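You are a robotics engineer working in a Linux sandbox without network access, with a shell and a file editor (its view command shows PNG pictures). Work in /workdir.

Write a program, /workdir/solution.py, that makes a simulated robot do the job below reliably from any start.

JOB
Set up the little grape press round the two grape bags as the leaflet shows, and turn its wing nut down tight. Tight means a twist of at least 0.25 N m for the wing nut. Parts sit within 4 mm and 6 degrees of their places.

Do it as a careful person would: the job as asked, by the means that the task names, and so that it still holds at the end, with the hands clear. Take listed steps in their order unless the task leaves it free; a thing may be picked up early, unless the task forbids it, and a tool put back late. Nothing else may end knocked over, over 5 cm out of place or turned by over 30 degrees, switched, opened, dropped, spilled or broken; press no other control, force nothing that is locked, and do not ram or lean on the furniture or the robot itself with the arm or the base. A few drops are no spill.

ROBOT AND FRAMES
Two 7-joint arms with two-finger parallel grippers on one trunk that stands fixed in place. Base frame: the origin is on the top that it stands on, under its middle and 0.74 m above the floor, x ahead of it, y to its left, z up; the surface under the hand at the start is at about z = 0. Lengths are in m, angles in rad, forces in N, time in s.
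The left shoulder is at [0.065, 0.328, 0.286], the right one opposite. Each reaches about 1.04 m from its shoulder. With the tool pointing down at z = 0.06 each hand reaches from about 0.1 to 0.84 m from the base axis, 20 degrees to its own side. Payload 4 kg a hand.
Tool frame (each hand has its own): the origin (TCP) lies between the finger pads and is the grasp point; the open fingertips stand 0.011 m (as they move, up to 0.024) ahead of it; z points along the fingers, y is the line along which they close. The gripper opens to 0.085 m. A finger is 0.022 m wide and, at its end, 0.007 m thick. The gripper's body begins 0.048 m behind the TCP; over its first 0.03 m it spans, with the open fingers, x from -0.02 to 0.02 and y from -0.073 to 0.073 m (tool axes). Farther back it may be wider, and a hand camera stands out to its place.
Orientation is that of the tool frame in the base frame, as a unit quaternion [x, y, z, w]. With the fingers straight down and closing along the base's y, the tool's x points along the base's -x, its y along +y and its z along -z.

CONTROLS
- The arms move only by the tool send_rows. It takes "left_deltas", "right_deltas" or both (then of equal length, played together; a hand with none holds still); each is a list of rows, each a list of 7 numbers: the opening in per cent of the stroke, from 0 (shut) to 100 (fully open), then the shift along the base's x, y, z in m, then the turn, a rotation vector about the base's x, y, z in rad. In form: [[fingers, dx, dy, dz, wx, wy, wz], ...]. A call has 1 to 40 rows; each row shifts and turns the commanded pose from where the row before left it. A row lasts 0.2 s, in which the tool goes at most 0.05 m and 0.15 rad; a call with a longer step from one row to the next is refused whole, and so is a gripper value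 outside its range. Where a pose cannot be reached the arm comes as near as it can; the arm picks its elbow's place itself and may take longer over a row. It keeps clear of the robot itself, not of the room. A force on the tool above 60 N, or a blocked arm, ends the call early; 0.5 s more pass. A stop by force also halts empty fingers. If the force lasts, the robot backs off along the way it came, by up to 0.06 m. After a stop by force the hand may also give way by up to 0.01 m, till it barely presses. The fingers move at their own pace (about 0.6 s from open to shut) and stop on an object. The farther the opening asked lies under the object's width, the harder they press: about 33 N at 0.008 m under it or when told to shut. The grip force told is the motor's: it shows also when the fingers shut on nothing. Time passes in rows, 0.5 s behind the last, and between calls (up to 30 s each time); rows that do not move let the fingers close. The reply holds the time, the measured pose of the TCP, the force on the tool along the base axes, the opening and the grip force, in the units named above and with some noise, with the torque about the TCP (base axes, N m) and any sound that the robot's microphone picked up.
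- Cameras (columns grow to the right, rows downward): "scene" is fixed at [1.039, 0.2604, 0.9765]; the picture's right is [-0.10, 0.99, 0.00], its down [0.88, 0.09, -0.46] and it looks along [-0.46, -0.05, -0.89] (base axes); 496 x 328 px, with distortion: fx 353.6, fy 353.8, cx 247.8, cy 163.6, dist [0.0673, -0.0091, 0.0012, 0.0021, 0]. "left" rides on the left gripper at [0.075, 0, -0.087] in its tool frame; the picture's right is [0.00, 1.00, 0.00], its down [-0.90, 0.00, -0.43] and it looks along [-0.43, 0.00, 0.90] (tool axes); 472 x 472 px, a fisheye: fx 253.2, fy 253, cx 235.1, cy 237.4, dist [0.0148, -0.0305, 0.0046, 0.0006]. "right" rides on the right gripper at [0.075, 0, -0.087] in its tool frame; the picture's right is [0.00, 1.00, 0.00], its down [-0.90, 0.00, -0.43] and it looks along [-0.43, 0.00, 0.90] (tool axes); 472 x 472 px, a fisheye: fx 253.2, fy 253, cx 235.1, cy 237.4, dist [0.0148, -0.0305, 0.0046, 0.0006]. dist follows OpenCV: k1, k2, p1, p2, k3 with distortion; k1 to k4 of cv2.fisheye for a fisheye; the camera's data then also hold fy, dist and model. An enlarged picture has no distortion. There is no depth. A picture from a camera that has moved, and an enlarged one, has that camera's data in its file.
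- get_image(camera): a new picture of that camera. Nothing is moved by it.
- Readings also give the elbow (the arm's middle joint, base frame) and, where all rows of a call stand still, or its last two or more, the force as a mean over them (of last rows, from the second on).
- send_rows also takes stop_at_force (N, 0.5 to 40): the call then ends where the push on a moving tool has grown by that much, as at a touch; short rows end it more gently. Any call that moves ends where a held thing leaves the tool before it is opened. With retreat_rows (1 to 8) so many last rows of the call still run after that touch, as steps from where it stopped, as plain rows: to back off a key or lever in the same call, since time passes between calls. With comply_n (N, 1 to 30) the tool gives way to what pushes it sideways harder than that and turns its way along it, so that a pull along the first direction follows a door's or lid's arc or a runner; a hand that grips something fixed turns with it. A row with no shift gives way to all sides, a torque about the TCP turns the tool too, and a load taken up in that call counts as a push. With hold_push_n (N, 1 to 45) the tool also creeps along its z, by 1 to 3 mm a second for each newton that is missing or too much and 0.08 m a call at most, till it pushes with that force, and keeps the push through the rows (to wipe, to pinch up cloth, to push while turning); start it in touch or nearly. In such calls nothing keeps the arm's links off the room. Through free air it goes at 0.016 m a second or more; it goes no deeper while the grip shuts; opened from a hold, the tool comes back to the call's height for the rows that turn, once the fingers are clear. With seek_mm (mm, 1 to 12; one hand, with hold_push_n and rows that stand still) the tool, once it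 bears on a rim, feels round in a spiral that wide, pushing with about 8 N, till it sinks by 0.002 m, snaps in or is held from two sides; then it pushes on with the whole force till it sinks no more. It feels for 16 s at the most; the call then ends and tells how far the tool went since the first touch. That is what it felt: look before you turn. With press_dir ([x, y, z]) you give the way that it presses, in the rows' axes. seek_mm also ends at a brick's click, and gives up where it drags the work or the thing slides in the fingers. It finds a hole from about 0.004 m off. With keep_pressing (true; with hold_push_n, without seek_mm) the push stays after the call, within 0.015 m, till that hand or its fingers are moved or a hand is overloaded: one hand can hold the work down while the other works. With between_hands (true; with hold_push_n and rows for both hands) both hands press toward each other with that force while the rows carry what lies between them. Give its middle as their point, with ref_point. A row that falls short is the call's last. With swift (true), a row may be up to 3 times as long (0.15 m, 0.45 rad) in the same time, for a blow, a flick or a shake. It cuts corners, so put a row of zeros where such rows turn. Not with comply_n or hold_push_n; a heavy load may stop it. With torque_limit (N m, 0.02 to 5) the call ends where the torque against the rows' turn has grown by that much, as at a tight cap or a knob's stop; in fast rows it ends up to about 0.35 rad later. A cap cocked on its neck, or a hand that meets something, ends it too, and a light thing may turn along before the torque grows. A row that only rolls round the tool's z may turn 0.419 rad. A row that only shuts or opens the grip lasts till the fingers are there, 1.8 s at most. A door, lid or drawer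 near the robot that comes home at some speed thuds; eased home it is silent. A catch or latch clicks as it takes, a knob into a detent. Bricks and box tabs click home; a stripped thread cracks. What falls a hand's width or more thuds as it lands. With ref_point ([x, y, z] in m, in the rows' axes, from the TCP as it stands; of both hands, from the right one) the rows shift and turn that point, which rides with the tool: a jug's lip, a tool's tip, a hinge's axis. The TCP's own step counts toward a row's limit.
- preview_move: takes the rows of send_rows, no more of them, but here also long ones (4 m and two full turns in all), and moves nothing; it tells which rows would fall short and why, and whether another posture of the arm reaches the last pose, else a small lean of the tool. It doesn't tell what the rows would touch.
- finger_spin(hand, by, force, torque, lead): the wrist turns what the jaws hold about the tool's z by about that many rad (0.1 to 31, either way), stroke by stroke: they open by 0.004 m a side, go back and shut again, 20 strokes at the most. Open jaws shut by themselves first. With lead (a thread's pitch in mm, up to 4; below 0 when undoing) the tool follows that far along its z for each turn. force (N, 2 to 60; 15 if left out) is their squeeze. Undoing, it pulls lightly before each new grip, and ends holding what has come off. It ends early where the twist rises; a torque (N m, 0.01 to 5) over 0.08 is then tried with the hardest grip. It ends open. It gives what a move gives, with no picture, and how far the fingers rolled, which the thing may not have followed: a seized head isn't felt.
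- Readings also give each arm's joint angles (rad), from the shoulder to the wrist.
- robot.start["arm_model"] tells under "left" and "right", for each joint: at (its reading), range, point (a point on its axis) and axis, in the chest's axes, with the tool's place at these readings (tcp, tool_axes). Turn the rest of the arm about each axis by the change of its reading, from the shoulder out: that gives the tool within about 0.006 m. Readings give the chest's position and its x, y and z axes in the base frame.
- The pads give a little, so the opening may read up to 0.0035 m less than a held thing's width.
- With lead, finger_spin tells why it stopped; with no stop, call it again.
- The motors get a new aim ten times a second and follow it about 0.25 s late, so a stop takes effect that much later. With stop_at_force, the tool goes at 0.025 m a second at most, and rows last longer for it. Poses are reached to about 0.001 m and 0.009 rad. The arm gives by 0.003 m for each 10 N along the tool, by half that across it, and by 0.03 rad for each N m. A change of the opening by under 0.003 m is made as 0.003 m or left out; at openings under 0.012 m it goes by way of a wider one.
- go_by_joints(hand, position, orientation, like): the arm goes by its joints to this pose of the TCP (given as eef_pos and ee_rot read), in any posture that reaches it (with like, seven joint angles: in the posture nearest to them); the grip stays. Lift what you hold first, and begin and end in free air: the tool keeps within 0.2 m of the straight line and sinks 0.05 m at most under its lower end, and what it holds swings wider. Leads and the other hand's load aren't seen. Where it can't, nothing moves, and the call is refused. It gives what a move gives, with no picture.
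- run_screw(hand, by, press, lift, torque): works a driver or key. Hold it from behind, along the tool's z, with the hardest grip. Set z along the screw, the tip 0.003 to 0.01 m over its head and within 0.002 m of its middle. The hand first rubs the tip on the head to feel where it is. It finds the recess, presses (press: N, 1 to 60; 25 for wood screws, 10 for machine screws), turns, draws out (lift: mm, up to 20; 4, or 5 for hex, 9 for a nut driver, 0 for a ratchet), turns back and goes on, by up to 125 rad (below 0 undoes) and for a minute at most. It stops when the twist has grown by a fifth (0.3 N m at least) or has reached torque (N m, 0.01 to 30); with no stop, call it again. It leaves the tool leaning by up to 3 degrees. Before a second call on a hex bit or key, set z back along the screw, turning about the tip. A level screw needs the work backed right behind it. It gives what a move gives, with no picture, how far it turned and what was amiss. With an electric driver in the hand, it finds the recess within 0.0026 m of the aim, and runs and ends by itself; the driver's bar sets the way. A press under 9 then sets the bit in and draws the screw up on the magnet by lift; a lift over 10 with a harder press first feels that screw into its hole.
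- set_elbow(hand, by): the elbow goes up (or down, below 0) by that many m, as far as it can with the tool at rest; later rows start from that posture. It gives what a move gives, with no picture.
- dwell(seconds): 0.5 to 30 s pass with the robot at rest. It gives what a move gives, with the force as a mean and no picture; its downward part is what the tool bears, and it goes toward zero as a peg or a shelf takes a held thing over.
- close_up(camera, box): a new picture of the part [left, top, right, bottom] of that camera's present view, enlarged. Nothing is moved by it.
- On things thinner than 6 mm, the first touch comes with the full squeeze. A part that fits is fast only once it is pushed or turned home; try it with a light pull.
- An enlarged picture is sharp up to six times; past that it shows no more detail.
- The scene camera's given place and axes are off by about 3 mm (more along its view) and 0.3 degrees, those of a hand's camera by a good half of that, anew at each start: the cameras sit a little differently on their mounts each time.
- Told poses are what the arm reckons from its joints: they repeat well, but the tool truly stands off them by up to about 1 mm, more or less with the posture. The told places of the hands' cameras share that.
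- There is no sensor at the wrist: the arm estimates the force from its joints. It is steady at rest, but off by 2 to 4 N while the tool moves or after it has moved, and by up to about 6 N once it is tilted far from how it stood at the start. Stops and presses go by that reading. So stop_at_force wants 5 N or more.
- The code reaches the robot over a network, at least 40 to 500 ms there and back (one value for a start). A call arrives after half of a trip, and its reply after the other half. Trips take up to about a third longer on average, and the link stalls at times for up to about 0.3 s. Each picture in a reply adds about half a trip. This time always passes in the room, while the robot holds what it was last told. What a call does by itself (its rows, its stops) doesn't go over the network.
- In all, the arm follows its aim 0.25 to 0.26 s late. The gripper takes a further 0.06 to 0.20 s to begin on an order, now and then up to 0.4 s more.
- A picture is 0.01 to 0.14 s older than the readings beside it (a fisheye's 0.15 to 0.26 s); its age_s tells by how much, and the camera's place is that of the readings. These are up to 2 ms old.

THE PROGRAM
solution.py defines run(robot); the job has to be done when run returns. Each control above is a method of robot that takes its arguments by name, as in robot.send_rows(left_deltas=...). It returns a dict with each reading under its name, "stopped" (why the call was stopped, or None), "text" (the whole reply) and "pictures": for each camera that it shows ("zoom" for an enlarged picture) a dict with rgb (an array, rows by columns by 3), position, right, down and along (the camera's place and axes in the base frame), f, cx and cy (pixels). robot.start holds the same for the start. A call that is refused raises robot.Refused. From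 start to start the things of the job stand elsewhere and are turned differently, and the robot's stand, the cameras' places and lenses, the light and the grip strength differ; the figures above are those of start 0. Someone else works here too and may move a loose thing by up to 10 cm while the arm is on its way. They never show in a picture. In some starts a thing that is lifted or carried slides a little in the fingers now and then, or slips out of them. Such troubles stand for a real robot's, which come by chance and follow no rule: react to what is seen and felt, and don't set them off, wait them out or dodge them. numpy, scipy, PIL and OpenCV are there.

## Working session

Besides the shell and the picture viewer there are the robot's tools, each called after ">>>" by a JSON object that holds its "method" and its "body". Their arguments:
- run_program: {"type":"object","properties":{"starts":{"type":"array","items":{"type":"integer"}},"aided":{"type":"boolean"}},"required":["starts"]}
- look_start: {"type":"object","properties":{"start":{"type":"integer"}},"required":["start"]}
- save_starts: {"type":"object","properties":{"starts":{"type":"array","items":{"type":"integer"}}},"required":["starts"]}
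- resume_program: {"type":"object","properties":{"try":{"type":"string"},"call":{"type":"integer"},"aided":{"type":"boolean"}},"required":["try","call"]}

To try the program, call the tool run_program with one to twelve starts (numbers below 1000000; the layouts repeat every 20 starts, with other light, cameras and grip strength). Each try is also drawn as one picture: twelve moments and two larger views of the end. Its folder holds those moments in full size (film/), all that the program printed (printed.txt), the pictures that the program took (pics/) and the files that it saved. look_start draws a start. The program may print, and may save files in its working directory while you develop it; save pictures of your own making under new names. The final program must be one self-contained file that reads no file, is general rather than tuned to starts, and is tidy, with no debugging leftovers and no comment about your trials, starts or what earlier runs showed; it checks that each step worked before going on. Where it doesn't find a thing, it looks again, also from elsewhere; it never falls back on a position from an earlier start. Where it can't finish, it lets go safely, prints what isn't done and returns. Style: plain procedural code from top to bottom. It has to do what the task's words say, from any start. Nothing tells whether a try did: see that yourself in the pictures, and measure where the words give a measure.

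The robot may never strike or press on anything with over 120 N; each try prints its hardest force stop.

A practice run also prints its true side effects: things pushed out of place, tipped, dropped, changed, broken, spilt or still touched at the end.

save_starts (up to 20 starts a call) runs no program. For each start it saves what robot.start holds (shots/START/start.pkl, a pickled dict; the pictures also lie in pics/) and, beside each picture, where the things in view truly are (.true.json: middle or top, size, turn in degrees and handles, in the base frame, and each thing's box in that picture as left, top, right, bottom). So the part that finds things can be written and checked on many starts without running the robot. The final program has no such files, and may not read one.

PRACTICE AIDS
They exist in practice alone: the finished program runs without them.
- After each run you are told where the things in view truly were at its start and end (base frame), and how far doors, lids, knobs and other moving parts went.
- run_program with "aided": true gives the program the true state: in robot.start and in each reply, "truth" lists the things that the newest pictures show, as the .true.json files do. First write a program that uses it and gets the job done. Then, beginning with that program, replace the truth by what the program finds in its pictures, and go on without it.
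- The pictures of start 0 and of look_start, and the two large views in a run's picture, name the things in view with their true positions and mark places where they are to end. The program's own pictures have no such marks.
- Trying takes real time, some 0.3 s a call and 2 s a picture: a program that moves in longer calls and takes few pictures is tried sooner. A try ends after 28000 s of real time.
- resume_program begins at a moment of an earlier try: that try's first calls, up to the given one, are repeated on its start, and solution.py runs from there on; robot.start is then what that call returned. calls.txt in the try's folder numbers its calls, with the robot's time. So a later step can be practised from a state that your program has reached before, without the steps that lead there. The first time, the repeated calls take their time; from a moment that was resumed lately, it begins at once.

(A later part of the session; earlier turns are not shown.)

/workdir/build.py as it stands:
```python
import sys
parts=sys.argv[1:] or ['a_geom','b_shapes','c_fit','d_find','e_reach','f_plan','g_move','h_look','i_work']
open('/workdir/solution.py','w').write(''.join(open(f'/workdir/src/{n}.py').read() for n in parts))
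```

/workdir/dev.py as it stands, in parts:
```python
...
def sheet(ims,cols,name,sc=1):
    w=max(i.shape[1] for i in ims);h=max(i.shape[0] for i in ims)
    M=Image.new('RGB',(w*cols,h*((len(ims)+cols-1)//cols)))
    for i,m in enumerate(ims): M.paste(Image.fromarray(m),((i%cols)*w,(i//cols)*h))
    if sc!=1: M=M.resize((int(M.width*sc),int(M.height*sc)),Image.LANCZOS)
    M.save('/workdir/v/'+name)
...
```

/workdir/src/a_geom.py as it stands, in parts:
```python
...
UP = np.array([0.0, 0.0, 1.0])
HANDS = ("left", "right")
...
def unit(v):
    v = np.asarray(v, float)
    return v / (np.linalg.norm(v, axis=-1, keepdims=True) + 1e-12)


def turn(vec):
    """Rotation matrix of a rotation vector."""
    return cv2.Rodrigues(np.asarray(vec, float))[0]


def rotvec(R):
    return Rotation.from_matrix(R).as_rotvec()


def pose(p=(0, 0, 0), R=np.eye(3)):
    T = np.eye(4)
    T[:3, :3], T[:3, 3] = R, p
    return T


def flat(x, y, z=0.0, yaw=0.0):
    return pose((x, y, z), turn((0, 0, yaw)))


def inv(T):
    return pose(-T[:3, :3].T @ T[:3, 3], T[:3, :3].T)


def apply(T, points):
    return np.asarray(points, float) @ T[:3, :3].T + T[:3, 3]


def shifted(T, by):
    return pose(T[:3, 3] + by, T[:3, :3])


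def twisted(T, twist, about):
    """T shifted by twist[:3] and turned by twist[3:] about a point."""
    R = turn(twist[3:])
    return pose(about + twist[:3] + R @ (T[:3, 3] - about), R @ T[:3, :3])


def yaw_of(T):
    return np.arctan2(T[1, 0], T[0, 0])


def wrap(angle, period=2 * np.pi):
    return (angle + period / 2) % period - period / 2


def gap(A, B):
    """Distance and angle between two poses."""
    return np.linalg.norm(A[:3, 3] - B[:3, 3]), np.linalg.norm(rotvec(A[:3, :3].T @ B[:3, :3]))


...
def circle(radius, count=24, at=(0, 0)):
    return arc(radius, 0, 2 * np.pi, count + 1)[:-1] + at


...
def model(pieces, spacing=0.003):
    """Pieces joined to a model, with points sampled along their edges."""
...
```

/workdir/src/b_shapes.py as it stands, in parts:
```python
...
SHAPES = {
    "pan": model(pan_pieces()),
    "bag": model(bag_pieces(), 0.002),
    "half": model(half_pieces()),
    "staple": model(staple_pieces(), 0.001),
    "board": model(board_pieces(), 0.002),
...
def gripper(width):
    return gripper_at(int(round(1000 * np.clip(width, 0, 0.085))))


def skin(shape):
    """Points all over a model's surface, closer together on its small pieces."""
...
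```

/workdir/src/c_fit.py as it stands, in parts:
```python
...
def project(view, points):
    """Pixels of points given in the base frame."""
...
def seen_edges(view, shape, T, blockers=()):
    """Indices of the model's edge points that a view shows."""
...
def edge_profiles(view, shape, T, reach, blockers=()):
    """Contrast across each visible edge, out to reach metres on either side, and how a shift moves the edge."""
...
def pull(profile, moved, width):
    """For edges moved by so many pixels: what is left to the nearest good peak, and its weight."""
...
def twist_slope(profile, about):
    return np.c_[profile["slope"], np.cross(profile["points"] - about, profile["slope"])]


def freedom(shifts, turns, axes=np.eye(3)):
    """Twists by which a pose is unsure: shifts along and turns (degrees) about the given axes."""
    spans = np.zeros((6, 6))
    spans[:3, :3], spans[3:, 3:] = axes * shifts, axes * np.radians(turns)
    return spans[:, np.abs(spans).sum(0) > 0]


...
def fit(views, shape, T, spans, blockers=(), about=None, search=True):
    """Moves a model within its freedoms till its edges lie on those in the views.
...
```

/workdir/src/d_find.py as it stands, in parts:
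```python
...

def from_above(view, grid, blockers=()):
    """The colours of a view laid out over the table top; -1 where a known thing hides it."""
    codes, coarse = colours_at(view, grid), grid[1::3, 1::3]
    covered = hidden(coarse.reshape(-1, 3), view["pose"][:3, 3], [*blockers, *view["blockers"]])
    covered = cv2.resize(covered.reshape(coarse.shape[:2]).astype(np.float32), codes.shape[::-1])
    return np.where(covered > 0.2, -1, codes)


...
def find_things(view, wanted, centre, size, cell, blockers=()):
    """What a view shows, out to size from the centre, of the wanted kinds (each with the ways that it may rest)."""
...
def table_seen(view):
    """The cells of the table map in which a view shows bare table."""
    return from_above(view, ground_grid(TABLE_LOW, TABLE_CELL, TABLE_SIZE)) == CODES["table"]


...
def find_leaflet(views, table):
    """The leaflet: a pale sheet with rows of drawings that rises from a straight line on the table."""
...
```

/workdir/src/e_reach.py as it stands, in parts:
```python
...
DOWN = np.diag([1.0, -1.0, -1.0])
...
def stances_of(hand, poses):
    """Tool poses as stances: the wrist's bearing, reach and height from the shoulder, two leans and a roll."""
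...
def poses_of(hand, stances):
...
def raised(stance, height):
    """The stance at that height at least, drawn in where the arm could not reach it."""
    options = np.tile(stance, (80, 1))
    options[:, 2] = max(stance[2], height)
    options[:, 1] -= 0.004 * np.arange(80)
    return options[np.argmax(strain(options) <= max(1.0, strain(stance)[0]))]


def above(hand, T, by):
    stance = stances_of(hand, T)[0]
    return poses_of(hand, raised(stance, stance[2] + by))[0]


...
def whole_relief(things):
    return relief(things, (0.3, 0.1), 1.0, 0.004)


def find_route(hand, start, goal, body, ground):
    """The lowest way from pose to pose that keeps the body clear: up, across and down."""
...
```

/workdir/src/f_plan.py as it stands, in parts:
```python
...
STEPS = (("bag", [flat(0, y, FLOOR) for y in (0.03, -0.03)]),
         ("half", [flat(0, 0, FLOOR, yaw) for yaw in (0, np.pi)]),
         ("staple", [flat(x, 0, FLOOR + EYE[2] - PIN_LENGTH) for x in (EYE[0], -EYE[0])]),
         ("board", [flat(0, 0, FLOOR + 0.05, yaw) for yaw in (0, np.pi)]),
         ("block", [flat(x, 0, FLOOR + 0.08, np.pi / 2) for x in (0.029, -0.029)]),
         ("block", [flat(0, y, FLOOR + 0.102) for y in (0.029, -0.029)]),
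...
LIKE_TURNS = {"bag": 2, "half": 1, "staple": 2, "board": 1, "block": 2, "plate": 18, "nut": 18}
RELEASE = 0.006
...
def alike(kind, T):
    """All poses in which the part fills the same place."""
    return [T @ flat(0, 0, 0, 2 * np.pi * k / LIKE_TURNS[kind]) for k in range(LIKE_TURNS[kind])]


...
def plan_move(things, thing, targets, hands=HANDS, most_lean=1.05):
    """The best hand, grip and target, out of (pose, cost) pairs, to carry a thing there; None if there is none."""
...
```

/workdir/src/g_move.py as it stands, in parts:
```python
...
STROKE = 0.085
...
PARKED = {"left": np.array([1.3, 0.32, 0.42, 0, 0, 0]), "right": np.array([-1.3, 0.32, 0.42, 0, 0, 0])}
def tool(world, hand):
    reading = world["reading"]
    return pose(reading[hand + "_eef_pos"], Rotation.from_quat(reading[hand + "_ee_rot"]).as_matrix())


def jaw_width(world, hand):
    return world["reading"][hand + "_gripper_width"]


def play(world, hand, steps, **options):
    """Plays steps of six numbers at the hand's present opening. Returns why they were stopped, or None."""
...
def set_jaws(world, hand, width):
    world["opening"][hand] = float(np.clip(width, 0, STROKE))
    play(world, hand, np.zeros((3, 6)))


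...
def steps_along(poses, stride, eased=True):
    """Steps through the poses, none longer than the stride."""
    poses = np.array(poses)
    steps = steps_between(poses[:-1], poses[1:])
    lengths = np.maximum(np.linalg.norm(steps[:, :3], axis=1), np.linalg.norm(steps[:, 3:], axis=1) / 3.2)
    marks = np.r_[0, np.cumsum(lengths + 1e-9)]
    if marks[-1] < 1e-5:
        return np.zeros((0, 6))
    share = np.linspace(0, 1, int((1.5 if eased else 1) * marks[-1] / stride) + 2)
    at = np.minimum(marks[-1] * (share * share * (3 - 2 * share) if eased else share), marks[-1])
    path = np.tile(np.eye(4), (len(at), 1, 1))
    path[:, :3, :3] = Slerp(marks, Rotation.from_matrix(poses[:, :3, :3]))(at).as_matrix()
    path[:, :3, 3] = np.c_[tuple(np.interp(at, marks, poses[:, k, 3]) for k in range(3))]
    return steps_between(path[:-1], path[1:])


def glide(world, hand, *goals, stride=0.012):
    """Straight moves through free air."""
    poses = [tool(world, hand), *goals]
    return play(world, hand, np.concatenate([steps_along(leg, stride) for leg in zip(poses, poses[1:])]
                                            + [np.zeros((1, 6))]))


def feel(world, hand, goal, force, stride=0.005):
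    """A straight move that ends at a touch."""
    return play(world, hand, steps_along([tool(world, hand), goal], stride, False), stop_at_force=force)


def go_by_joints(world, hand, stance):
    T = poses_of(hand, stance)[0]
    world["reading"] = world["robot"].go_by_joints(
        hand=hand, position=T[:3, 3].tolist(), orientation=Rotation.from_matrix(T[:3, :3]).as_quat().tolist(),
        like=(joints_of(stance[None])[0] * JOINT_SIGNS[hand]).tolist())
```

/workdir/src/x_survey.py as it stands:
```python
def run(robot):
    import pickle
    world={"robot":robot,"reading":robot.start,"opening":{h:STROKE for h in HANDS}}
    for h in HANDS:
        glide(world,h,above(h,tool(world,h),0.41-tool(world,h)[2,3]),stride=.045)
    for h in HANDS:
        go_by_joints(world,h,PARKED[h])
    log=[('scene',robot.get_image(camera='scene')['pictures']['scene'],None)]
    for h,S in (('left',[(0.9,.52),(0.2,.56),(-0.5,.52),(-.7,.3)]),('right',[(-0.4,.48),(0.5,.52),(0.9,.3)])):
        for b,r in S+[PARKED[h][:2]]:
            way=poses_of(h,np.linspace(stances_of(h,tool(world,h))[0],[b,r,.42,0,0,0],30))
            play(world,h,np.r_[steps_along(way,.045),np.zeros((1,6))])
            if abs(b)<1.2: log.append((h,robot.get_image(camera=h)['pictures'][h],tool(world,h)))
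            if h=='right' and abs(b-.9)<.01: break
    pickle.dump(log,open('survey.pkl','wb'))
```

```bash
cd /workdir && cat >> src/g_move.py <<'E'


def standing(world):
    """The things that are not in a hand."""
    return [thing for thing in world["things"] if thing is not world["load"]]


def body_points(world, hand):
    """Points on the gripper and on what it holds, in the tool's frame."""
    points = [skin(gripper(max(jaw_width(world, hand), world["opening"][hand])))[::3]]
    if world["load"]:
        points.append(apply(world["load"]["held"], skin(SHAPES[world["load"]["kind"]])[::2]))
    return np.concatenate(points)


def expect(stop):
    if stop:
        raise RuntimeError(stop)


def travel(world, hand, goal):
    """Takes the tool over everything to the goal, once the other hand is out of the way."""
    other = HANDS[hand == "left"]
    if world["busy"] == other:
        travel(world, other, poses_of(other, PARKED[other])[0])
    world["busy"] = hand
    route = find_route(hand, tool(world, hand), goal, body_points(world, hand), whole_relief(standing(world)))
    expect(route is None and "no free way for the %s hand" % hand)
    stride = 0.035 if world["load"] else 0.048
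    expect(play(world, hand, np.concatenate([steps_along(leg, stride) for leg in route] + [np.zeros((1, 6))])))
    distance, angle = gap(tool(world, hand), goal)
    expect((distance > 0.01 or angle > 0.06) and "the %s hand fell short of its goal" % hand)


def unfold(world):
    """Lifts both hands and brings the arms into the elbow-up posture, out at the sides."""
    for hand in HANDS:
        glide(world, hand, above(hand, tool(world, hand), 0.41 - tool(world, hand)[2, 3]), stride=0.04)
    for hand in HANDS:
        go_by_joints(world, hand, PARKED[hand])
    world["busy"] = None
E
cat > src/h_look.py <<'E'


# ---------------------------------------------------------------- looking

CAMERA = pose((0.075, 0, -0.087), np.array([[0, 1, 0], [-0.903, 0, -0.43], [-0.43, 0, 0.903]]).T)
COUNTS = {"pan": 1, "holder": 1, "bag": 2, "half": 2, "staple": 2, "board": 2, "block": 4, "plate": 1, "nut": 1}
UPRIGHT = {kind: [flat(0, 0, 0.004 * (kind == "staple"))] for kind in COUNTS}
# hand, bearing, reach and roll of the views from which the table is searched
OVERVIEWS = ((("left", 1.1, 0.3, 0), ("left", 0.9, 0.52, 0), ("left", 0.2, 0.56, 0), ("left", -0.5, 0.52, 0),
              ("left", -0.6, 0.3, 0), ("right", -0.5, 0.45, 0), ("right", 0.5, 0.52, 0), ("right", 0.9, 0.3, 0)),
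             (("right", 0.2, 0.3, 1.5), ("right", 1.0, 0.5, -1.5), ("right", -0.6, 0.3, -1.5), ("left", -0.9, 0.42, 1.5),
              ("left", -0.2, 0.4, -1.5), ("left", 0.5, 0.4, 1.5), ("left", 1.2, 0.42, -1.5)))


def solids(things, growth=0.0):
    return [(SHAPES[thing["kind"]], thing["pose"], growth) for thing in things]


def middle_of(thing):
    return apply(thing["pose"], SHAPES[thing["kind"]]["middle"])


def the_pan(world):
    return next(thing for thing in world["things"] if thing["kind"] == "pan")


def the_press(world):
    """The pan and the parts that are in their places."""
    return [thing for thing in world["things"] if thing["kind"] == "pan" or "step" in thing]


def look(world, camera, points=None):
    """A picture; with points, the part of it round them, enlarged."""
    robot = world["robot"]
    if points is None:
        picture = robot.get_image(camera=camera)["pictures"][camera]
    else:
        lens = dict(robot.start["pictures"][camera], pose=tool(world, camera) @ CAMERA @ world["mounts"][camera])
        pixels, limit = project(lens, points), np.array(lens["rgb"].shape[1::-1])
        half = np.clip(np.ptp(pixels, axis=0).max() / 2 + 12, 40, 170)
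        centre = np.clip((pixels.min(0) + pixels.max(0)) / 2, half + 30, limit - half - 30)
        picture = robot.close_up(camera=camera, box=[int(v) for v in (*centre - half, *centre + half)])["pictures"]["zoom"]
    axes = Rotation.from_matrix(np.stack([picture["right"], picture["down"], picture["along"]], 1)).as_matrix()
    view = dict(picture, camera=camera, told=pose(picture["position"], axes), blockers=[(SHAPES["robot"], np.eye(4), 0)])
    view["pose"] = view["told"] @ world["mounts"].get(camera, np.eye(4))
    if camera in HANDS:
        view["blockers"].append((gripper(jaw_width(world, camera)), tool(world, camera), 0.0015))
    return view


def outline_of(thing):
    return apply(thing["pose"], SHAPES[thing["kind"]]["corners"])


def refit(world, views, thing, spans, **options):
    """Fits a thing to the views, with the others in the way. Returns its pose, the share of edges found and their number."""
    near = [t for t in world["things"] if t is not thing and np.linalg.norm(middle_of(t) - middle_of(thing)) < 0.35]
    return fit(views, SHAPES[thing["kind"]], thing["pose"], spans, solids(near, 0.0005), **options)


def choose(found, counts):
    """The likeliest things, so many of each kind; what several views agree on counts more."""
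    def agree(a, b):
        turned = abs(wrap(yaw_of(a["pose"]) - yaw_of(b["pose"]), 2 * np.pi / LIKE_TURNS.get(a["kind"], 1)))
        return a["kind"] == b["kind"] and np.linalg.norm(middle_of(a) - middle_of(b)) < 0.02 and turned < 0.25

    def clash(a, b):
        return {a["kind"], b["kind"]} != {"staple", "holder"} and np.linalg.norm(middle_of(a) - middle_of(b)) < (
            0.1 if "pan" in (a["kind"], b["kind"]) else 0.03)

    chosen = []
    for thing in sorted(found, key=lambda a: -a["score"] - 0.05 * min(3, sum(agree(a, b) for b in found))):
        if (thing["score"] > 0.55 and sum(t["kind"] == thing["kind"] for t in chosen) < counts[thing["kind"]]
                and not any(clash(thing, t) for t in chosen)):
            chosen.append(thing)
    return chosen


def survey(world):
    """Looks over the whole table from above, and takes stock of all that is not part of the press."""
    kept = the_press(world) + [thing for thing in world["things"] if thing["kind"] == "leaflet"]
    counts = {kind: count - sum(t["kind"] == kind for t in kept) for kind, count in COUNTS.items()}
    wanted = {kind: UPRIGHT[kind] for kind in counts if counts[kind]}
    views, found = [], []
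    for overviews in OVERVIEWS:
        for hand, bearing, reach, roll in overviews:
            travel(world, hand, poses_of(hand, np.array([bearing, reach, 0.42, 0, 0, roll]))[0])
            views.append(look(world, hand))
            world["table"] |= table_seen(views[-1])
            found += [dict(thing, view=views[-1]) for thing in
                      find_things(views[-1], wanted, tool(world, hand)[:3, 3], 0.45, 0.0025, solids(kept))]
        chosen = choose(found, counts)
        if sum(thing["score"] > 0.68 for thing in chosen) == sum(counts.values()):
            break
    world["things"] = kept + chosen
    if not any(thing["kind"] == "leaflet" for thing in kept):
        world["things"].append(find_leaflet(views, world["table"]))


def sharpen(world):
    """Fits each newly found thing to the view that it was found in."""
    for thing in world["things"]:
        view = thing.pop("view", None)
        if view and thing["kind"] != "pan":
            view["pose"] = view["told"] @ world["mounts"][view["camera"]]
            T, share, _ = refit(world, [view], thing, freedom((0.008, 0.008, 0), (0, 0, 9)))
            if share > 0.5:
                thing["pose"] = T


def calibrate(world, hand):
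    """Finds how a hand's camera truly sits, and where the pan is, from three views of the pan."""
    pan, shape, views = the_pan(world), SHAPES["pan"], []
    stance = stances_of(hand, pose(pan["pose"][:3, 3], DOWN))[0]
    for roll in (-1.9, 0, 1.9):
        travel(world, hand, poses_of(hand, raised(np.r_[stance[:5], roll], 0.3))[0])
        views.append(look(world, hand, apply(pan["pose"], np.c_[circle(0.125), np.full(24, 0.05)])))
    spans = freedom((0.008, 0.008, 0.004), (0.3, 0.3, 6))
    starts = [pan["pose"] @ flat(0, 0, 0, yaw) for yaw in np.radians(np.arange(0, 360, 10))]
    for some in (starts[:1], starts):
        fits = max(([refit(world, [view], dict(pan, pose=T), spans) for view in views] for T in some),
                   key=lambda three: sum(share for _, share, _ in three))
        if np.mean([share for _, share, _ in fits]) > 0.78:
            break
    note("calibrate", hand, [(round(f[1], 2), f[2]) for f in fits])
    first = flat(*fits[1][0][:2, 3], 0, yaw_of(fits[1][0]))
    normal = np.diag(np.repeat([0.002, 0.003, 0.1, 0.0004, 0.0004, 0.0004], 3) ** -2.0)
    right = np.zeros(18)
    for n, (view, (T, _, _)) in enumerate(zip(views, fits)):
        profile = edge_profiles(view, shape, T, 0.002)
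        rest, weight = pull(profile, np.zeros(len(profile["index"])), 1.5)
        rest += ((profile["points"] - apply(first, shape["points"][profile["index"]])) * profile["slope"]).sum(1)
        own, axes = -twist_slope(profile, view["pose"][:3, 3]), view["pose"][:3, :3]
        slope = np.c_[own[:, :3] @ axes, own[:, 3:] @ axes, twist_slope(profile, first[:3, 3])[:, [0, 1, 5]],
                      np.kron(np.eye(3)[n], own[:, :3])]
        normal += slope.T @ (weight[:, None] * slope) / 4
        right += slope.T @ (weight * rest) / 4
    x = np.linalg.solve(normal, right)
    world["mounts"][hand] = world["mounts"][hand] @ pose(x[:3], turn(x[3:6]))
    pan["pose"] = twisted(first, np.array([x[6], x[7], 0, 0, 0, x[8]]), first[:3, 3])
    note("  mount", x[:3] * 1000, np.degrees(x[3:6]), "pan", pan["pose"][:2, 3], np.degrees(yaw_of(pan["pose"])), x[9:] * 1000)


def locate(world, hand, thing):
    """Brings a loose thing's pose up to date from the hand's camera, also when it has been moved."""
    view = look(world, hand)
    others = [t for t in world["things"] if t is not thing]
    guesses = [thing["pose"]]
    if thing.get("astray"):
        spans = freedom((0.004, 0.004, 0.003), (3, 3, 5))
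    else:
        spans = freedom((0.006, 0.006, 0), (0, 0, 8))
        guesses += [t["pose"] for t in find_things(view, {thing["kind"]: UPRIGHT[thing["kind"]]}, middle_of(thing), 0.22,
                                                   0.002, solids([t for t in others if t["kind"] != "holder"]))
                    if t["score"] > 0.6]
    fits = [fit([view], SHAPES[thing["kind"]], T, spans, solids(others, 0.0005)) for T in guesses]
    best = max(range(len(fits)), key=lambda k: fits[k][1] * (fits[k][2] > 20) + 0.05 * (k == 0))
    note("locate", thing["kind"], [(round(f[1], 2), f[2], np.round(1000 * gap(f[0], thing["pose"])[0], 1)) for f in fits])
    expect(fits[best][1] < 0.55 and "the %s is not where it was" % thing["kind"])
    before, thing["pose"] = thing["pose"], fits[best][0]
    if best and not thing.get("astray"):
        thing["pose"] = min(alike(thing["kind"], thing["pose"]), key=lambda T: gap(T, before)[1])


def sight_load(world, hand, views):
    """Finds how the load sits between the fingers."""
    load, T = world["load"], tool(world, hand)
    expect(jaw_width(world, hand) < 0.4 * load["width"] and "the %s has left the fingers" % load["kind"])
    spans = freedom((0.006, 0.0015, 0.006), (2.5, 8, 2.5), T[:3, :3])
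    pads = apply(T, (0, 0, 0.015))
    slides = list(itertools.product((0, -0.01, 0.01), (0,), (0, 0.01), (0,), (0, -0.25, 0.25, -0.5, 0.5), (0,)))
    for some in (slides[:1], slides):
        starts = [twisted(T @ load["held"], (np.reshape(slide, (2, 3)) @ T[:3, :3].T).ravel(), pads) for slide in some]
        found, share, count = max((fit(views, SHAPES[load["kind"]], start, spans, about=pads) for start in starts),
                                  key=lambda result: result[1] * min(result[2], 100))
        if share > 0.68:
            break
    change = inv(T) @ found @ inv(load["held"])
    note("load", load["kind"], round(share, 2), count, len(some), (apply(change, (0, 0, 0.015)) - (0, 0, 0.015)) * 1000,
         np.degrees(rotvec(change[:3, :3])), "w", jaw_width(world, hand))
    expect(share < 0.5 and "the %s is not seen in the fingers" % load["kind"])
    load["pose"], load["held"] = found, inv(T) @ found


def joined(things, frame):
    """One model of several things, in the given frame."""
    pieces = []
    for thing in things:
        T = inv(frame) @ thing["pose"]
        for piece in SHAPES[thing["kind"]]["pieces"]:
            lines, normals = piece["lines"] @ T[:3, :3].T, piece["normals"] @ T[:3, :3].T
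            lines[:, :2] += T[:3, 3]
            pieces.append(dict(piece, lines=lines, normals=normals, offsets=piece["offsets"] + normals @ T[:3, 3],
                               corners=apply(T, piece["corners"]), middle=apply(T, piece["middle"])))
    return model(pieces)


def sight_press(world, views):
    """Brings the pose of the press up to date, as this camera sees it."""
    press, before = the_press(world), the_pan(world)["pose"]
    marks = [thing for thing in press if thing["kind"] in ("pan", "half")]
    others = [t for t in world["things"] if not any(t is mark for mark in marks)]
    T, share, count = fit(views, joined(marks, before), before, freedom((0.003, 0.003, 0.001), (0, 0, 1.5)),
                          solids(others, 0.001))
    note("press", round(share, 2), count, (T[:3, 3] - before[:3, 3]) * 1000, T[2, 3] * 1000, np.degrees(wrap(yaw_of(T) - yaw_of(before))))
    expect(share < 0.5 and "the press is not where it was")
    for thing in press:
        thing["pose"] = T @ inv(before) @ thing["pose"]
E
cat > src/i_work.py <<'E'


# ---------------------------------------------------------------- picking and placing

# how high a part hovers over its place before it is lowered
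HOVER = {"bag": 0.03, "half": 0.03, "staple": 0.04, "board": 0.062, "block": 0.034, "plate": 0.062, "nut": 0.015}


def pick(world, make_plan):
    """Takes up the thing of a plan, which is made anew whenever the thing has moved. Returns the plan."""
    for _ in range(4):
        plan = make_plan()
        hand, thing, before = plan["hand"], plan["thing"], plan["thing"]["pose"]
        note("plan", thing["kind"], hand, round(plan["cost"], 1), before[:3, 3], plan["opening"], stances_of(hand, before @ plan["grip"])[0])
        world["opening"][hand] = plan["opening"]
        travel(world, hand, above(hand, before @ plan["grip"], 0.09))
        locate(world, hand, thing)
        distance, angle = gap(before, thing["pose"])
        if distance < 0.005 and angle < 0.09:
            break
    else:
        raise RuntimeError("the %s does not stay put" % thing["kind"])
    grasp = thing["pose"] @ plan["grip"]
    expect(glide(world, hand, above(hand, grasp, 0.045)))
    expect(feel(world, hand, grasp, 9))
    set_jaws(world, hand, 0)
    note("grip", jaw_width(world, hand), world["reading"][hand + "_grasp_force"], gap(tool(world, hand), grasp))
    expect(not -0.0055 < jaw_width(world, hand) - plan["width"] < 0.004 and "the fingers missed the " + thing["kind"])
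    world["load"] = thing
    thing.update(held=inv(plan["grip"]), width=plan["width"], source=thing["pose"])
    expect(glide(world, hand, above(hand, grasp, 0.04), stride=0.008))
    thing["pose"] = tool(world, hand) @ thing["held"]
    sight_load(world, hand, [look(world, hand, outline_of(thing))])
    return plan


def release(world, hand):
    """Opens the fingers a little and draws them straight up."""
    load = world["load"]
    load["pose"] = tool(world, hand) @ load["held"]
    set_jaws(world, hand, max(jaw_width(world, hand), load["width"]) + RELEASE)
    world["load"] = None
    feel(world, hand, above(hand, tool(world, hand), 0.02), 10)
    expect(glide(world, hand, above(hand, tool(world, hand), 0.06)))


def aim(world, hand, place):
    """Sights the load and the press together. Returns the load's target."""
    load = world["load"]
    load["pose"] = tool(world, hand) @ load["held"]
    target = the_pan(world)["pose"] @ place
    near = apply(target, SHAPES[load["kind"]]["corners"])
    views = [look(world, hand), look(world, hand, np.r_[outline_of(load), near])]
    sight_load(world, hand, views[1:])
    sight_press(world, views)
    return the_pan(world)["pose"] @ place


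def lower(world, hand, place):
    """Brings the load over its place in the press and lowers it there."""
    load = world["load"]
    target, rise = the_pan(world)["pose"] @ place, HOVER[load["kind"]] * UP
    outward = 0.02 * unit((apply(target, SHAPES[load["kind"]]["middle"]) - the_pan(world)["pose"][:3, 3]) * (1, 1, 0))
    outward *= load["kind"] in ("bag", "half", "board", "block")
    travel(world, hand, shifted(target, rise + outward) @ inv(load["held"]))
    for _ in range(3):
        target = aim(world, hand, place)
        goal = target @ inv(load["held"])
        expect(glide(world, hand, shifted(goal, rise), stride=0.008))
        stop = feel(world, hand, goal, 8, 0.004)
        short = tool(world, hand)[2, 3] - goal[2, 3]
        note("lower", (tool(world, hand)[:3, 3] - goal[:3, 3]) * 1000, stop and stop[:60], world["reading"][hand + "_ft_force"])
        if short < 0.003:
            return
        expect(glide(world, hand, shifted(tool(world, hand), rise - short * UP), stride=0.008))
    raise RuntimeError("the %s does not go down into its place" % load["kind"])


def check_place(world, hand, thing, place):
    """Looks at a part that was let go. Returns whether it sits in its place."""
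    views = [look(world, hand)]
    sight_press(world, views)
    target = the_pan(world)["pose"] @ place
    thing["pose"] = target
    thing["pose"], share, count = refit(world, views, thing, freedom((0.005, 0.005, 0.002), (1.5, 1.5, 6)))
    distance = np.linalg.norm(middle_of(thing) - middle_of(dict(thing, pose=target)))
    off = inv(target) @ thing["pose"]
    note("check", thing["kind"], round(share, 2), count, (apply(off, SHAPES[thing["kind"]]["middle"]) - SHAPES[thing["kind"]]["middle"]) * 1000, np.degrees(rotvec(off[:3, :3])))
    expect(share < 0.45 and "the %s is not seen in its place" % thing["kind"])
    return distance < 0.003 and gap(target, thing["pose"])[1] < 0.07


def fill_a_place(world, step):
    """Puts one more part of a step in."""
    kind, places = STEPS[step]
    taken = [thing["seat"] for thing in world["things"] if thing.get("step") == step]
    options = [(T, seat) for seat, place in enumerate(places) if seat not in taken for T in alike(kind, place)]

    def make_plan():
        loose = [thing for thing in world["things"] if thing["kind"] == kind and "step" not in thing]
        targets = [(the_pan(world)["pose"] @ T, 0) for T, _ in options]
        plans = [plan_move(world["things"], thing, targets) for thing in [t for t in loose if t.get("astray")] or loose]
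        expect(not any(plans) and "no grip takes a %s to its place" % kind)
        return min(filter(None, plans), key=lambda plan: plan["cost"])

    plan = pick(world, make_plan)
    hand, thing, (place, seat) = plan["hand"], plan["thing"], options[plan["choice"]]
    lower(world, hand, place)
    release(world, hand)
    thing["astray"] = True
    if check_place(world, hand, thing, place):
        thing.update(step=step, seat=seat, astray=False)


def begin(robot):
    world = {"robot": robot, "reading": robot.start, "opening": dict.fromkeys(HANDS, STROKE), "load": None, "busy": None,
             "mounts": dict.fromkeys(HANDS, np.eye(4)), "things": [], "table": np.zeros(TABLE_SIZE, bool)}
    unfold(world)
    survey(world)
    for hand in ("right", "left"):
        calibrate(world, hand)
    sharpen(world)
    return world
E
cat > src/x_dev.py <<'E'


import pickle, time, os, json
np.set_printoptions(precision=2, suppress=True, linewidth=200)
DEV = {"calls": 0}


def note(*words):
    print("[%d]" % DEV["calls"], *[np.round(w, 3).tolist() if isinstance(w, (np.ndarray, float, tuple)) and not isinstance(w, str) else str(w).replace("np.float64", "") for w in words], flush=True)


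class Counting:
    def __init__(self, robot):
        self._r = robot
    def __getattr__(self, name):
        value = getattr(self._r, name)
        if name in ("start", "Refused"):
            return DEV.get("start", value) if name == "start" else value
        def call(**kw):
            DEV["calls"] += 1
            reply = value(**kw)
            if "truth" in reply:
                DEV["truth"] = reply["truth"]
            if "sound" in reply["text"] or "heard" in reply["text"]:
                note("SOUND", [l for l in reply["text"].split("\n") if "sound" in l or "heard" in l])
            return reply
        return call


_look = look
def look(world, camera, points=None):
    view = _look(world, camera, points)
    keep = {k: v for k, v in view.items() if k not in ("blockers", "rgb")}
    cv2.imwrite("view%04d.png" % DEV["calls"], view["rgb"][..., ::-1])
    pickle.dump({"view": keep, "things": [{k: v for k, v in t.items() if k != "view"} for t in world["things"]],
                 "load": [t is world["load"] for t in world["things"]], "truth": DEV.get("truth"),
                 "tool": tool(world, camera) if camera in HANDS else None, "width": jaw_width(world, camera) if camera in HANDS else None},
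                open("view%04d.pkl" % DEV["calls"], "wb"))
    return view


def checkpoint(world):
    pickle.dump(({k: v for k, v in world.items() if k != "robot"}, world["robot"].start), open("ckpt%04d.pkl" % DEV["calls"], "wb"))
    note("checkpoint", world["reading"]["t"])


def restore(robot, path):
    world, DEV["start"] = pickle.load(open(path, "rb"))
    DEV["calls"] = int(path[-8:-4])
    world["robot"] = robot
    return world
E
cat > src/x_run.py <<'E'


def run(robot):
    robot = Counting(robot)
    world = begin(robot)
    note([(t["kind"], np.round(middle_of(t)[:2], 3).tolist(), round(np.degrees(yaw_of(t["pose"])))) for t in world["things"]])
    for step, (kind, places) in enumerate(STEPS[:2]):
        for _ in range(3):
            if sum(t.get("step") == step for t in world["things"]) < len(places):
                checkpoint(world)
                fill_a_place(world, step)
    checkpoint(world)
E
python build.py a_geom b_shapes c_fit d_find e_reach f_plan g_move h_look i_work x_dev x_run; python -c "import solution"
```

```text
(no output)
```

>>> {"method": "run_program", "body": {"starts": [0], "aided": true}}

```text
start 0: the program crashed; ended at 79 s after 28 calls; force stops 0; side effects: none; picture: runs/011_start0/film.png
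truly, at the start (base frame, m): press pan middle [0.424, 0.158, 0.105], turned 49.0 degrees; basket half middle [0.154, -0.015, 0.05], turned -134.0 degrees; staple middle [0.522, -0.016, 0.033], turned 135.0 degrees; grape bag middle [0.287, -0.071, 0.025], turned 128.0 degrees; press board middle [0.186, -0.253, 0.015], turned -156.0 degrees; press block middle [0.369, -0.146, 0.011], turned 81.0 degrees; press block middle [0.353, -0.002, 0.011], turned 156.0 degrees; basket half middle [0.547, 0.445, 0.05], turned -127.0 degrees; staple middle [0.581, 0.044, 0.033], turned 135.0 degrees; grape bag middle [0.648, 0.178, 0.025], turned 141.0 degrees; press board middle [0.706, 0.285, 0.015], turned -54.0 degrees; press block middle [0.861, 0.313, 0.011], turned -11.0 degrees; press block middle [0.729, 0.435, 0.011], turned -175.0 degrees; thrust plate middle [0.138, 0.166, 0.013], turned 132.0 degrees; wing nut middle [0.58, 0.306, 0.017], turned -44.0 degrees; leaflet middle [0.344, 0.551, 0.133], turned 49.0 degrees
truly, at the end (base frame, m): press pan middle [0.424, 0.158, 0.105], turned 49.0 degrees; basket half middle [0.154, -0.015, 0.05], turned -134.0 degrees; staple middle [0.522, -0.016, 0.033], turned 135.0 degrees; grape bag middle [0.287, -0.071, 0.025], turned 128.0 degrees; press board middle [0.186, -0.253, 0.015], turned -156.0 degrees; press block middle [0.369, -0.146, 0.011], turned 81.0 degrees; press block middle [0.353, -0.002, 0.011], turned 156.0 degrees; basket half middle [0.547, 0.445, 0.05], turned -127.0 degrees; staple middle [0.581, 0.044, 0.033], turned 135.0 degrees; grape bag middle [0.648, 0.178, 0.025], turned 141.0 degrees; press board middle [0.706, 0.285, 0.015], turned -54.0 degrees; press block middle [0.861, 0.313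, 0.011], turned -11.0 degrees; press block middle [0.729, 0.435, 0.011], turned -175.0 degrees; thrust plate middle [0.138, 0.166, 0.013], turned 132.0 degrees; wing nut middle [0.58, 0.306, 0.017], turned -44.0 degrees; leaflet middle [0.344, 0.551, 0.133], turned 49.0 degrees
[27] calibrate right [((0.97), 510), ((0.89), 557), ((0.96), 549)]
[27]   mount [-0.553, -0.383, -0.675] [-0.029, 0.142, 0.076] pan [0.415, 0.164] 48.684 [-0.166, 0.097, 0.128, 0.215, 0.109, 0.0, -0.049, -0.205, -0.11]
Traceback (most recent call last):
  File "solution.py", line 1357, in run
    world = begin(robot)
  File "solution.py", line 1299, in begin
    calibrate(world, hand)
    ~~~~~~~~~^^^^^^^^^^^^^
  File "solution.py", line 1086, in calibrate
    travel(world, hand, poses_of(hand, raised(np.r_[stance[:5], roll], 0.3))[0])
    ~~~~~~^^^^^^^^^^^^^^^^^^^^^^^^^^^^^^^^^^^^^^^^^^^^^^^^^^^^^^^^^^^^^^^^^^^^^^
  File "solution.py", line 954, in travel
    travel(world, other, poses_of(other, PARKED[other])[0])
    ~~~~~~^^^^^^^^^^^^^^^^^^^^^^^^^^^^^^^^^^^^^^^^^^^^^^^^^
  File "solution.py", line 959, in travel
    expect(play(world, hand, np.concatenate([steps_along(leg, stride) for leg in route] + [np.zeros((1, 6))])))
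           ~~~~^^^^^^^^^^^^^^^^^^^^^^^^^^^^^^^^^^^^^^^^^^^^^^^^^^^^^^^^^^^^^^^^^^^^^^^^^^^^^^^^^^^^^^^^^^^^^^^
  File "solution.py", line 882, in play
    world["reading"] = world["robot"].send_rows(**{hand + "_deltas": rows[first:first + 40]}, **options)
                       ~~~~~~~~~~~~~~~~~~~~~~~~^^^^^^^^^^^^^^^^^^^^^^^^^^^^^^^^^^^^^^^^^^^^^^^^^^^^^^^^^
  File "solution.py", line 1322, in call
    reply = value(**kw)
Refused: row 19 steps farther than a row can; nothing moved
```

```bash
cd /workdir && sed -i 's/axis=1) \/ 3.2)/axis=1) \/ 3)/' src/g_move.py && wc -l src/[a-i]_*.py && python build.py a_geom b_shapes c_fit d_find e_reach f_plan g_move h_look i_work x_dev x_run; wc -l solution.py
```

```text
  154 src/a_geom.py
  152 src/b_shapes.py
  164 src/c_fit.py
  152 src/d_find.py
  144 src/e_reach.py
   93 src/f_plan.py
  111 src/g_move.py
  208 src/h_look.py
  123 src/i_work.py
 1301 total
1364 solution.py
```

>>> {"method": "run_program", "body": {"starts": [0], "aided": true}}

```text
start 0: the program crashed; ended at 158 s after 58 calls; force stops 0; side effects: grape bag1 is still touched; picture: runs/012_start0/film.png
truly, at the start (base frame, m): press pan middle [0.424, 0.158, 0.105], turned 49.0 degrees; basket half middle [0.154, -0.015, 0.05], turned -134.0 degrees; staple middle [0.522, -0.016, 0.033], turned 135.0 degrees; grape bag middle [0.287, -0.071, 0.025], turned 128.0 degrees; press board middle [0.186, -0.253, 0.015], turned -156.0 degrees; press block middle [0.369, -0.146, 0.011], turned 81.0 degrees; press block middle [0.353, -0.002, 0.011], turned 156.0 degrees; basket half middle [0.547, 0.445, 0.05], turned -127.0 degrees; staple middle [0.581, 0.044, 0.033], turned 135.0 degrees; grape bag middle [0.648, 0.178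, 0.025], turned 141.0 degrees; press board middle [0.706, 0.285, 0.015], turned -54.0 degrees; press block middle [0.861, 0.313, 0.011], turned -11.0 degrees; press block middle [0.729, 0.435, 0.011], turned -175.0 degrees; thrust plate middle [0.138, 0.166, 0.013], turned 132.0 degrees; wing nut middle [0.58, 0.306, 0.017], turned -44.0 degrees; leaflet middle [0.344, 0.551, 0.133], turned 49.0 degrees
truly, at the end (base frame, m): press pan middle [0.424, 0.158, 0.105], turned 49.0 degrees; basket half middle [0.154, -0.015, 0.05], turned -134.0 degrees; staple middle [0.522, -0.016, 0.033], turned 135.0 degrees; grape bag middle [0.287, -0.071, 0.025], turned 128.0 degrees; press board middle [0.186, -0.253, 0.015], turned -156.0 degrees; press block middle [0.369, -0.146, 0.011], turned 81.0 degrees; press block middle [0.353, -0.002, 0.011], turned 156.0 degrees; basket half middle [0.547, 0.445, 0.05], turned -127.0 degrees; staple middle [0.581, 0.044, 0.033], turned 135.0 degrees; grape bag middle [0.437, 0.146, 0.091], turned 49.0 degrees; press board middle [0.706, 0.285, 0.015], turned -54.0 degrees; press block middle [0.861, 0.313, 0.011], turned -11.0 degrees; press block middle [0.729, 0.435, 0.011], turned -175.0 degrees; thrust plate middle [0.138, 0.166, 0.013], turned 132.0 degrees; wing nut middle [0.58, 0.306, 0.017], turned -44.0 degrees; leaflet middle [0.344, 0.551, 0.133], turned 49.0 degrees
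] 49.112 [-0.054, 0.057, 0.105, 0.092, 0.028, -0.002, -0.038, -0.084, -0.077]
[35] calibrate left [((0.86), 618), ((0.99), 472), ((0.95), 591)]
[35]   mount [-1.227, 1.148, -2.497] [0.091, 0.004, 0.007] pan [0.416, 0.166] 48.708 [0.113, -0.005, -0.217, -0.052, -0.088, 0.236, -0.061, 0.093, 0.093]
[35] [('bag', [0.289, -0.071], 128), ('bag', [0.649, 0.18], 141), ('plate', [0.14, 0.166], 0), ('pan', [0.425, 0.157], 49), ('board', [0.708, 0.286], -55), ('block', [0.354, -0.001], 157), ('board', [0.186, -0.254], -156), ('block', [0.369, -0.146], 82), ('block', [0.73, 0.436], 5), ('staple', [0.582, 0.044], 134), ('holder', [0.553, 0.015], 45), ('staple', [0.524, -0.015], 136), ('nut', [0.582, 0.308], 136), ('half', [0.548, 0.445], -127), ('block', [0.861, 0.314], 169), ('half', [0.155, -0.016], -134), ('leaflet', [0.365, 0.54], 49)]
[35] checkpoint 109.5
[35] plan bag left 1.6 [0.649, 0.18, 0.0] 0.062 [-0.178, 0.526, 0.058, -0.1, -0.184, -0.498]
[37] locate bag [((1.0), 109, (1.0)), ((1.0), 109, (1.1))]
[40] grip 0.04 32.6 [0.001, 0.003]
[42] load bag 0.99 103 1 [0.003, -0.646, -0.323] [-0.425, -0.258, 0.441] w 0.04
[45] load bag 1.0 103 1 [-0.807, 0.192, -0.644] [0.14, 0.001, 0.225] w 0.04
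[45] press 0.89 1008 [-0.317, 0.034, -0.397] -0.397 0.282
[47] lower [-0.29, 0.082, 4.078] stopped in row 8 (left hand): the force on the tool changed  [1.6, 0.0, 1.1]
[50] load bag 1.0 103 1 [-0.01, 0.216, 0.367] [0.161, -0.176, 0.043] w 0.04
[50] press 0.88 1011 [0.212, 0.004, 0.001] -0.396 0.112
[52] lower [0.229, 0.18, 3.827] stopped in row 8 (left hand): the force on the tool changed  [0.4, 0.0, -0.5]
[55] load bag 1.0 102 1 [-0.324, -0.123, 0.056] [-0.024, -0.033, -0.101] w 0.04
[55] press 0.88 1013 [-0.02, 0.086, -0.064] -0.46 -0.024
[57] lower [-0.562, 0.152, 3.968] stopped in row 8 (left hand): the force on the tool changed  [0.0, 0.1, 0.7]
Traceback (most recent call last):
  File "solution.py", line 1363, in run
    fill_a_place(world, step)
    ~~~~~~~~~~~~^^^^^^^^^^^^^
  File "solution.py", line 1286, in fill_a_place
    lower(world, hand, place)
    ~~~~~^^^^^^^^^^^^^^^^^^^^
  File "solution.py", line 1254, in lower
    raise RuntimeError("the %s does not go down into its place" % load["kind"])
RuntimeError: the bag does not go down into its place
```

```bash
cd /workdir && ls runs/012_start0 | head -50 | tr '\n' ' '; sed -n 30,40p runs/012_start0/calls.txt
cat > showview.py <<'E'
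from dev import *
load('a_geom','b_shapes','c_fit'); globals().update(G)
def getview(run,n):
    d=pickle.load(open(f'runs/{run}/view{n:04d}.pkl','rb'));v=d['view'];v['rgb']=cv2.imread(f'runs/{run}/view{n:04d}.png')[...,::-1].copy()
    v['blockers']=[(gripper(d['width']),d['tool'],.0015)] if d['tool'] is not None else []
    return v,d
if __name__=='__main__':
    run=sys.argv[1];ims=[]
    for n in sys.argv[2:]:
        raw=n.endswith('r');v,d=getview(run,int(n.rstrip('r')))
        items=[(SHAPES[t['kind']],t['pose']) for t in d['things'] if t['kind']!='leaflet']
        im=cv2.resize(v['rgb'],None,fx=1.4,fy=1.4,interpolation=cv2.INTER_CUBIC)
        for k,(m,T) in enumerate([] if raw else items):
            i=seen_edges(v,m,T,[(a,b,0) for j,(a,b) in enumerate(items) if j!=k])
            for p in (project(v,apply(T,m['points'][i])) if len(i) else []): cv2.circle(im,tuple(int(((c+.5)*1.4-.5)*16) for c in p),13,[(0,255,0),(255,255,0),(0,255,255)][k%3],-1,cv2.LINE_AA,4)
        cv2.putText(im,n,(5,20),0,.7,(255,255,255),2);ims.append(im)
    sheet(ims,min(3,len(ims)),'a.png')
E
python showview.py 012_start0 37 44 45
```

```text
calls.txt ckpt0035.pkl film film.png pics printed.txt solution.py view0006.pkl view0006.png view0008.pkl view0008.png view0010.pkl view0010.png view0012.pkl view0012.png view0014.pkl view0014.png view0017.pkl view0017.png view0019.pkl view0019.png view0021.pkl view0021.png view0023.pkl view0023.png view0025.pkl view0025.png view0027.pkl view0027.png view0031.pkl view0031.png view0033.pkl view0033.png view0035.pkl view0035.png view0037.pkl view0037.png view0042.pkl view0042.png view0044.pkl view0044.png view0045.pkl view0045.png view0049.pkl view0049.png view0050.pkl view0050.png view0054.pkl view0054.png view0055.pkl 30 98.7 s send_rows
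31 98.9 s close_up
32 104.1 s send_rows
33 104.4 s close_up
34 109.5 s send_rows
35 109.8 s close_up
36 118.2 s send_rows
37 118.4 s get_image
38 120.9 s send_rows
39 123.5 s send_rows
40 125.3 s send_rows
```

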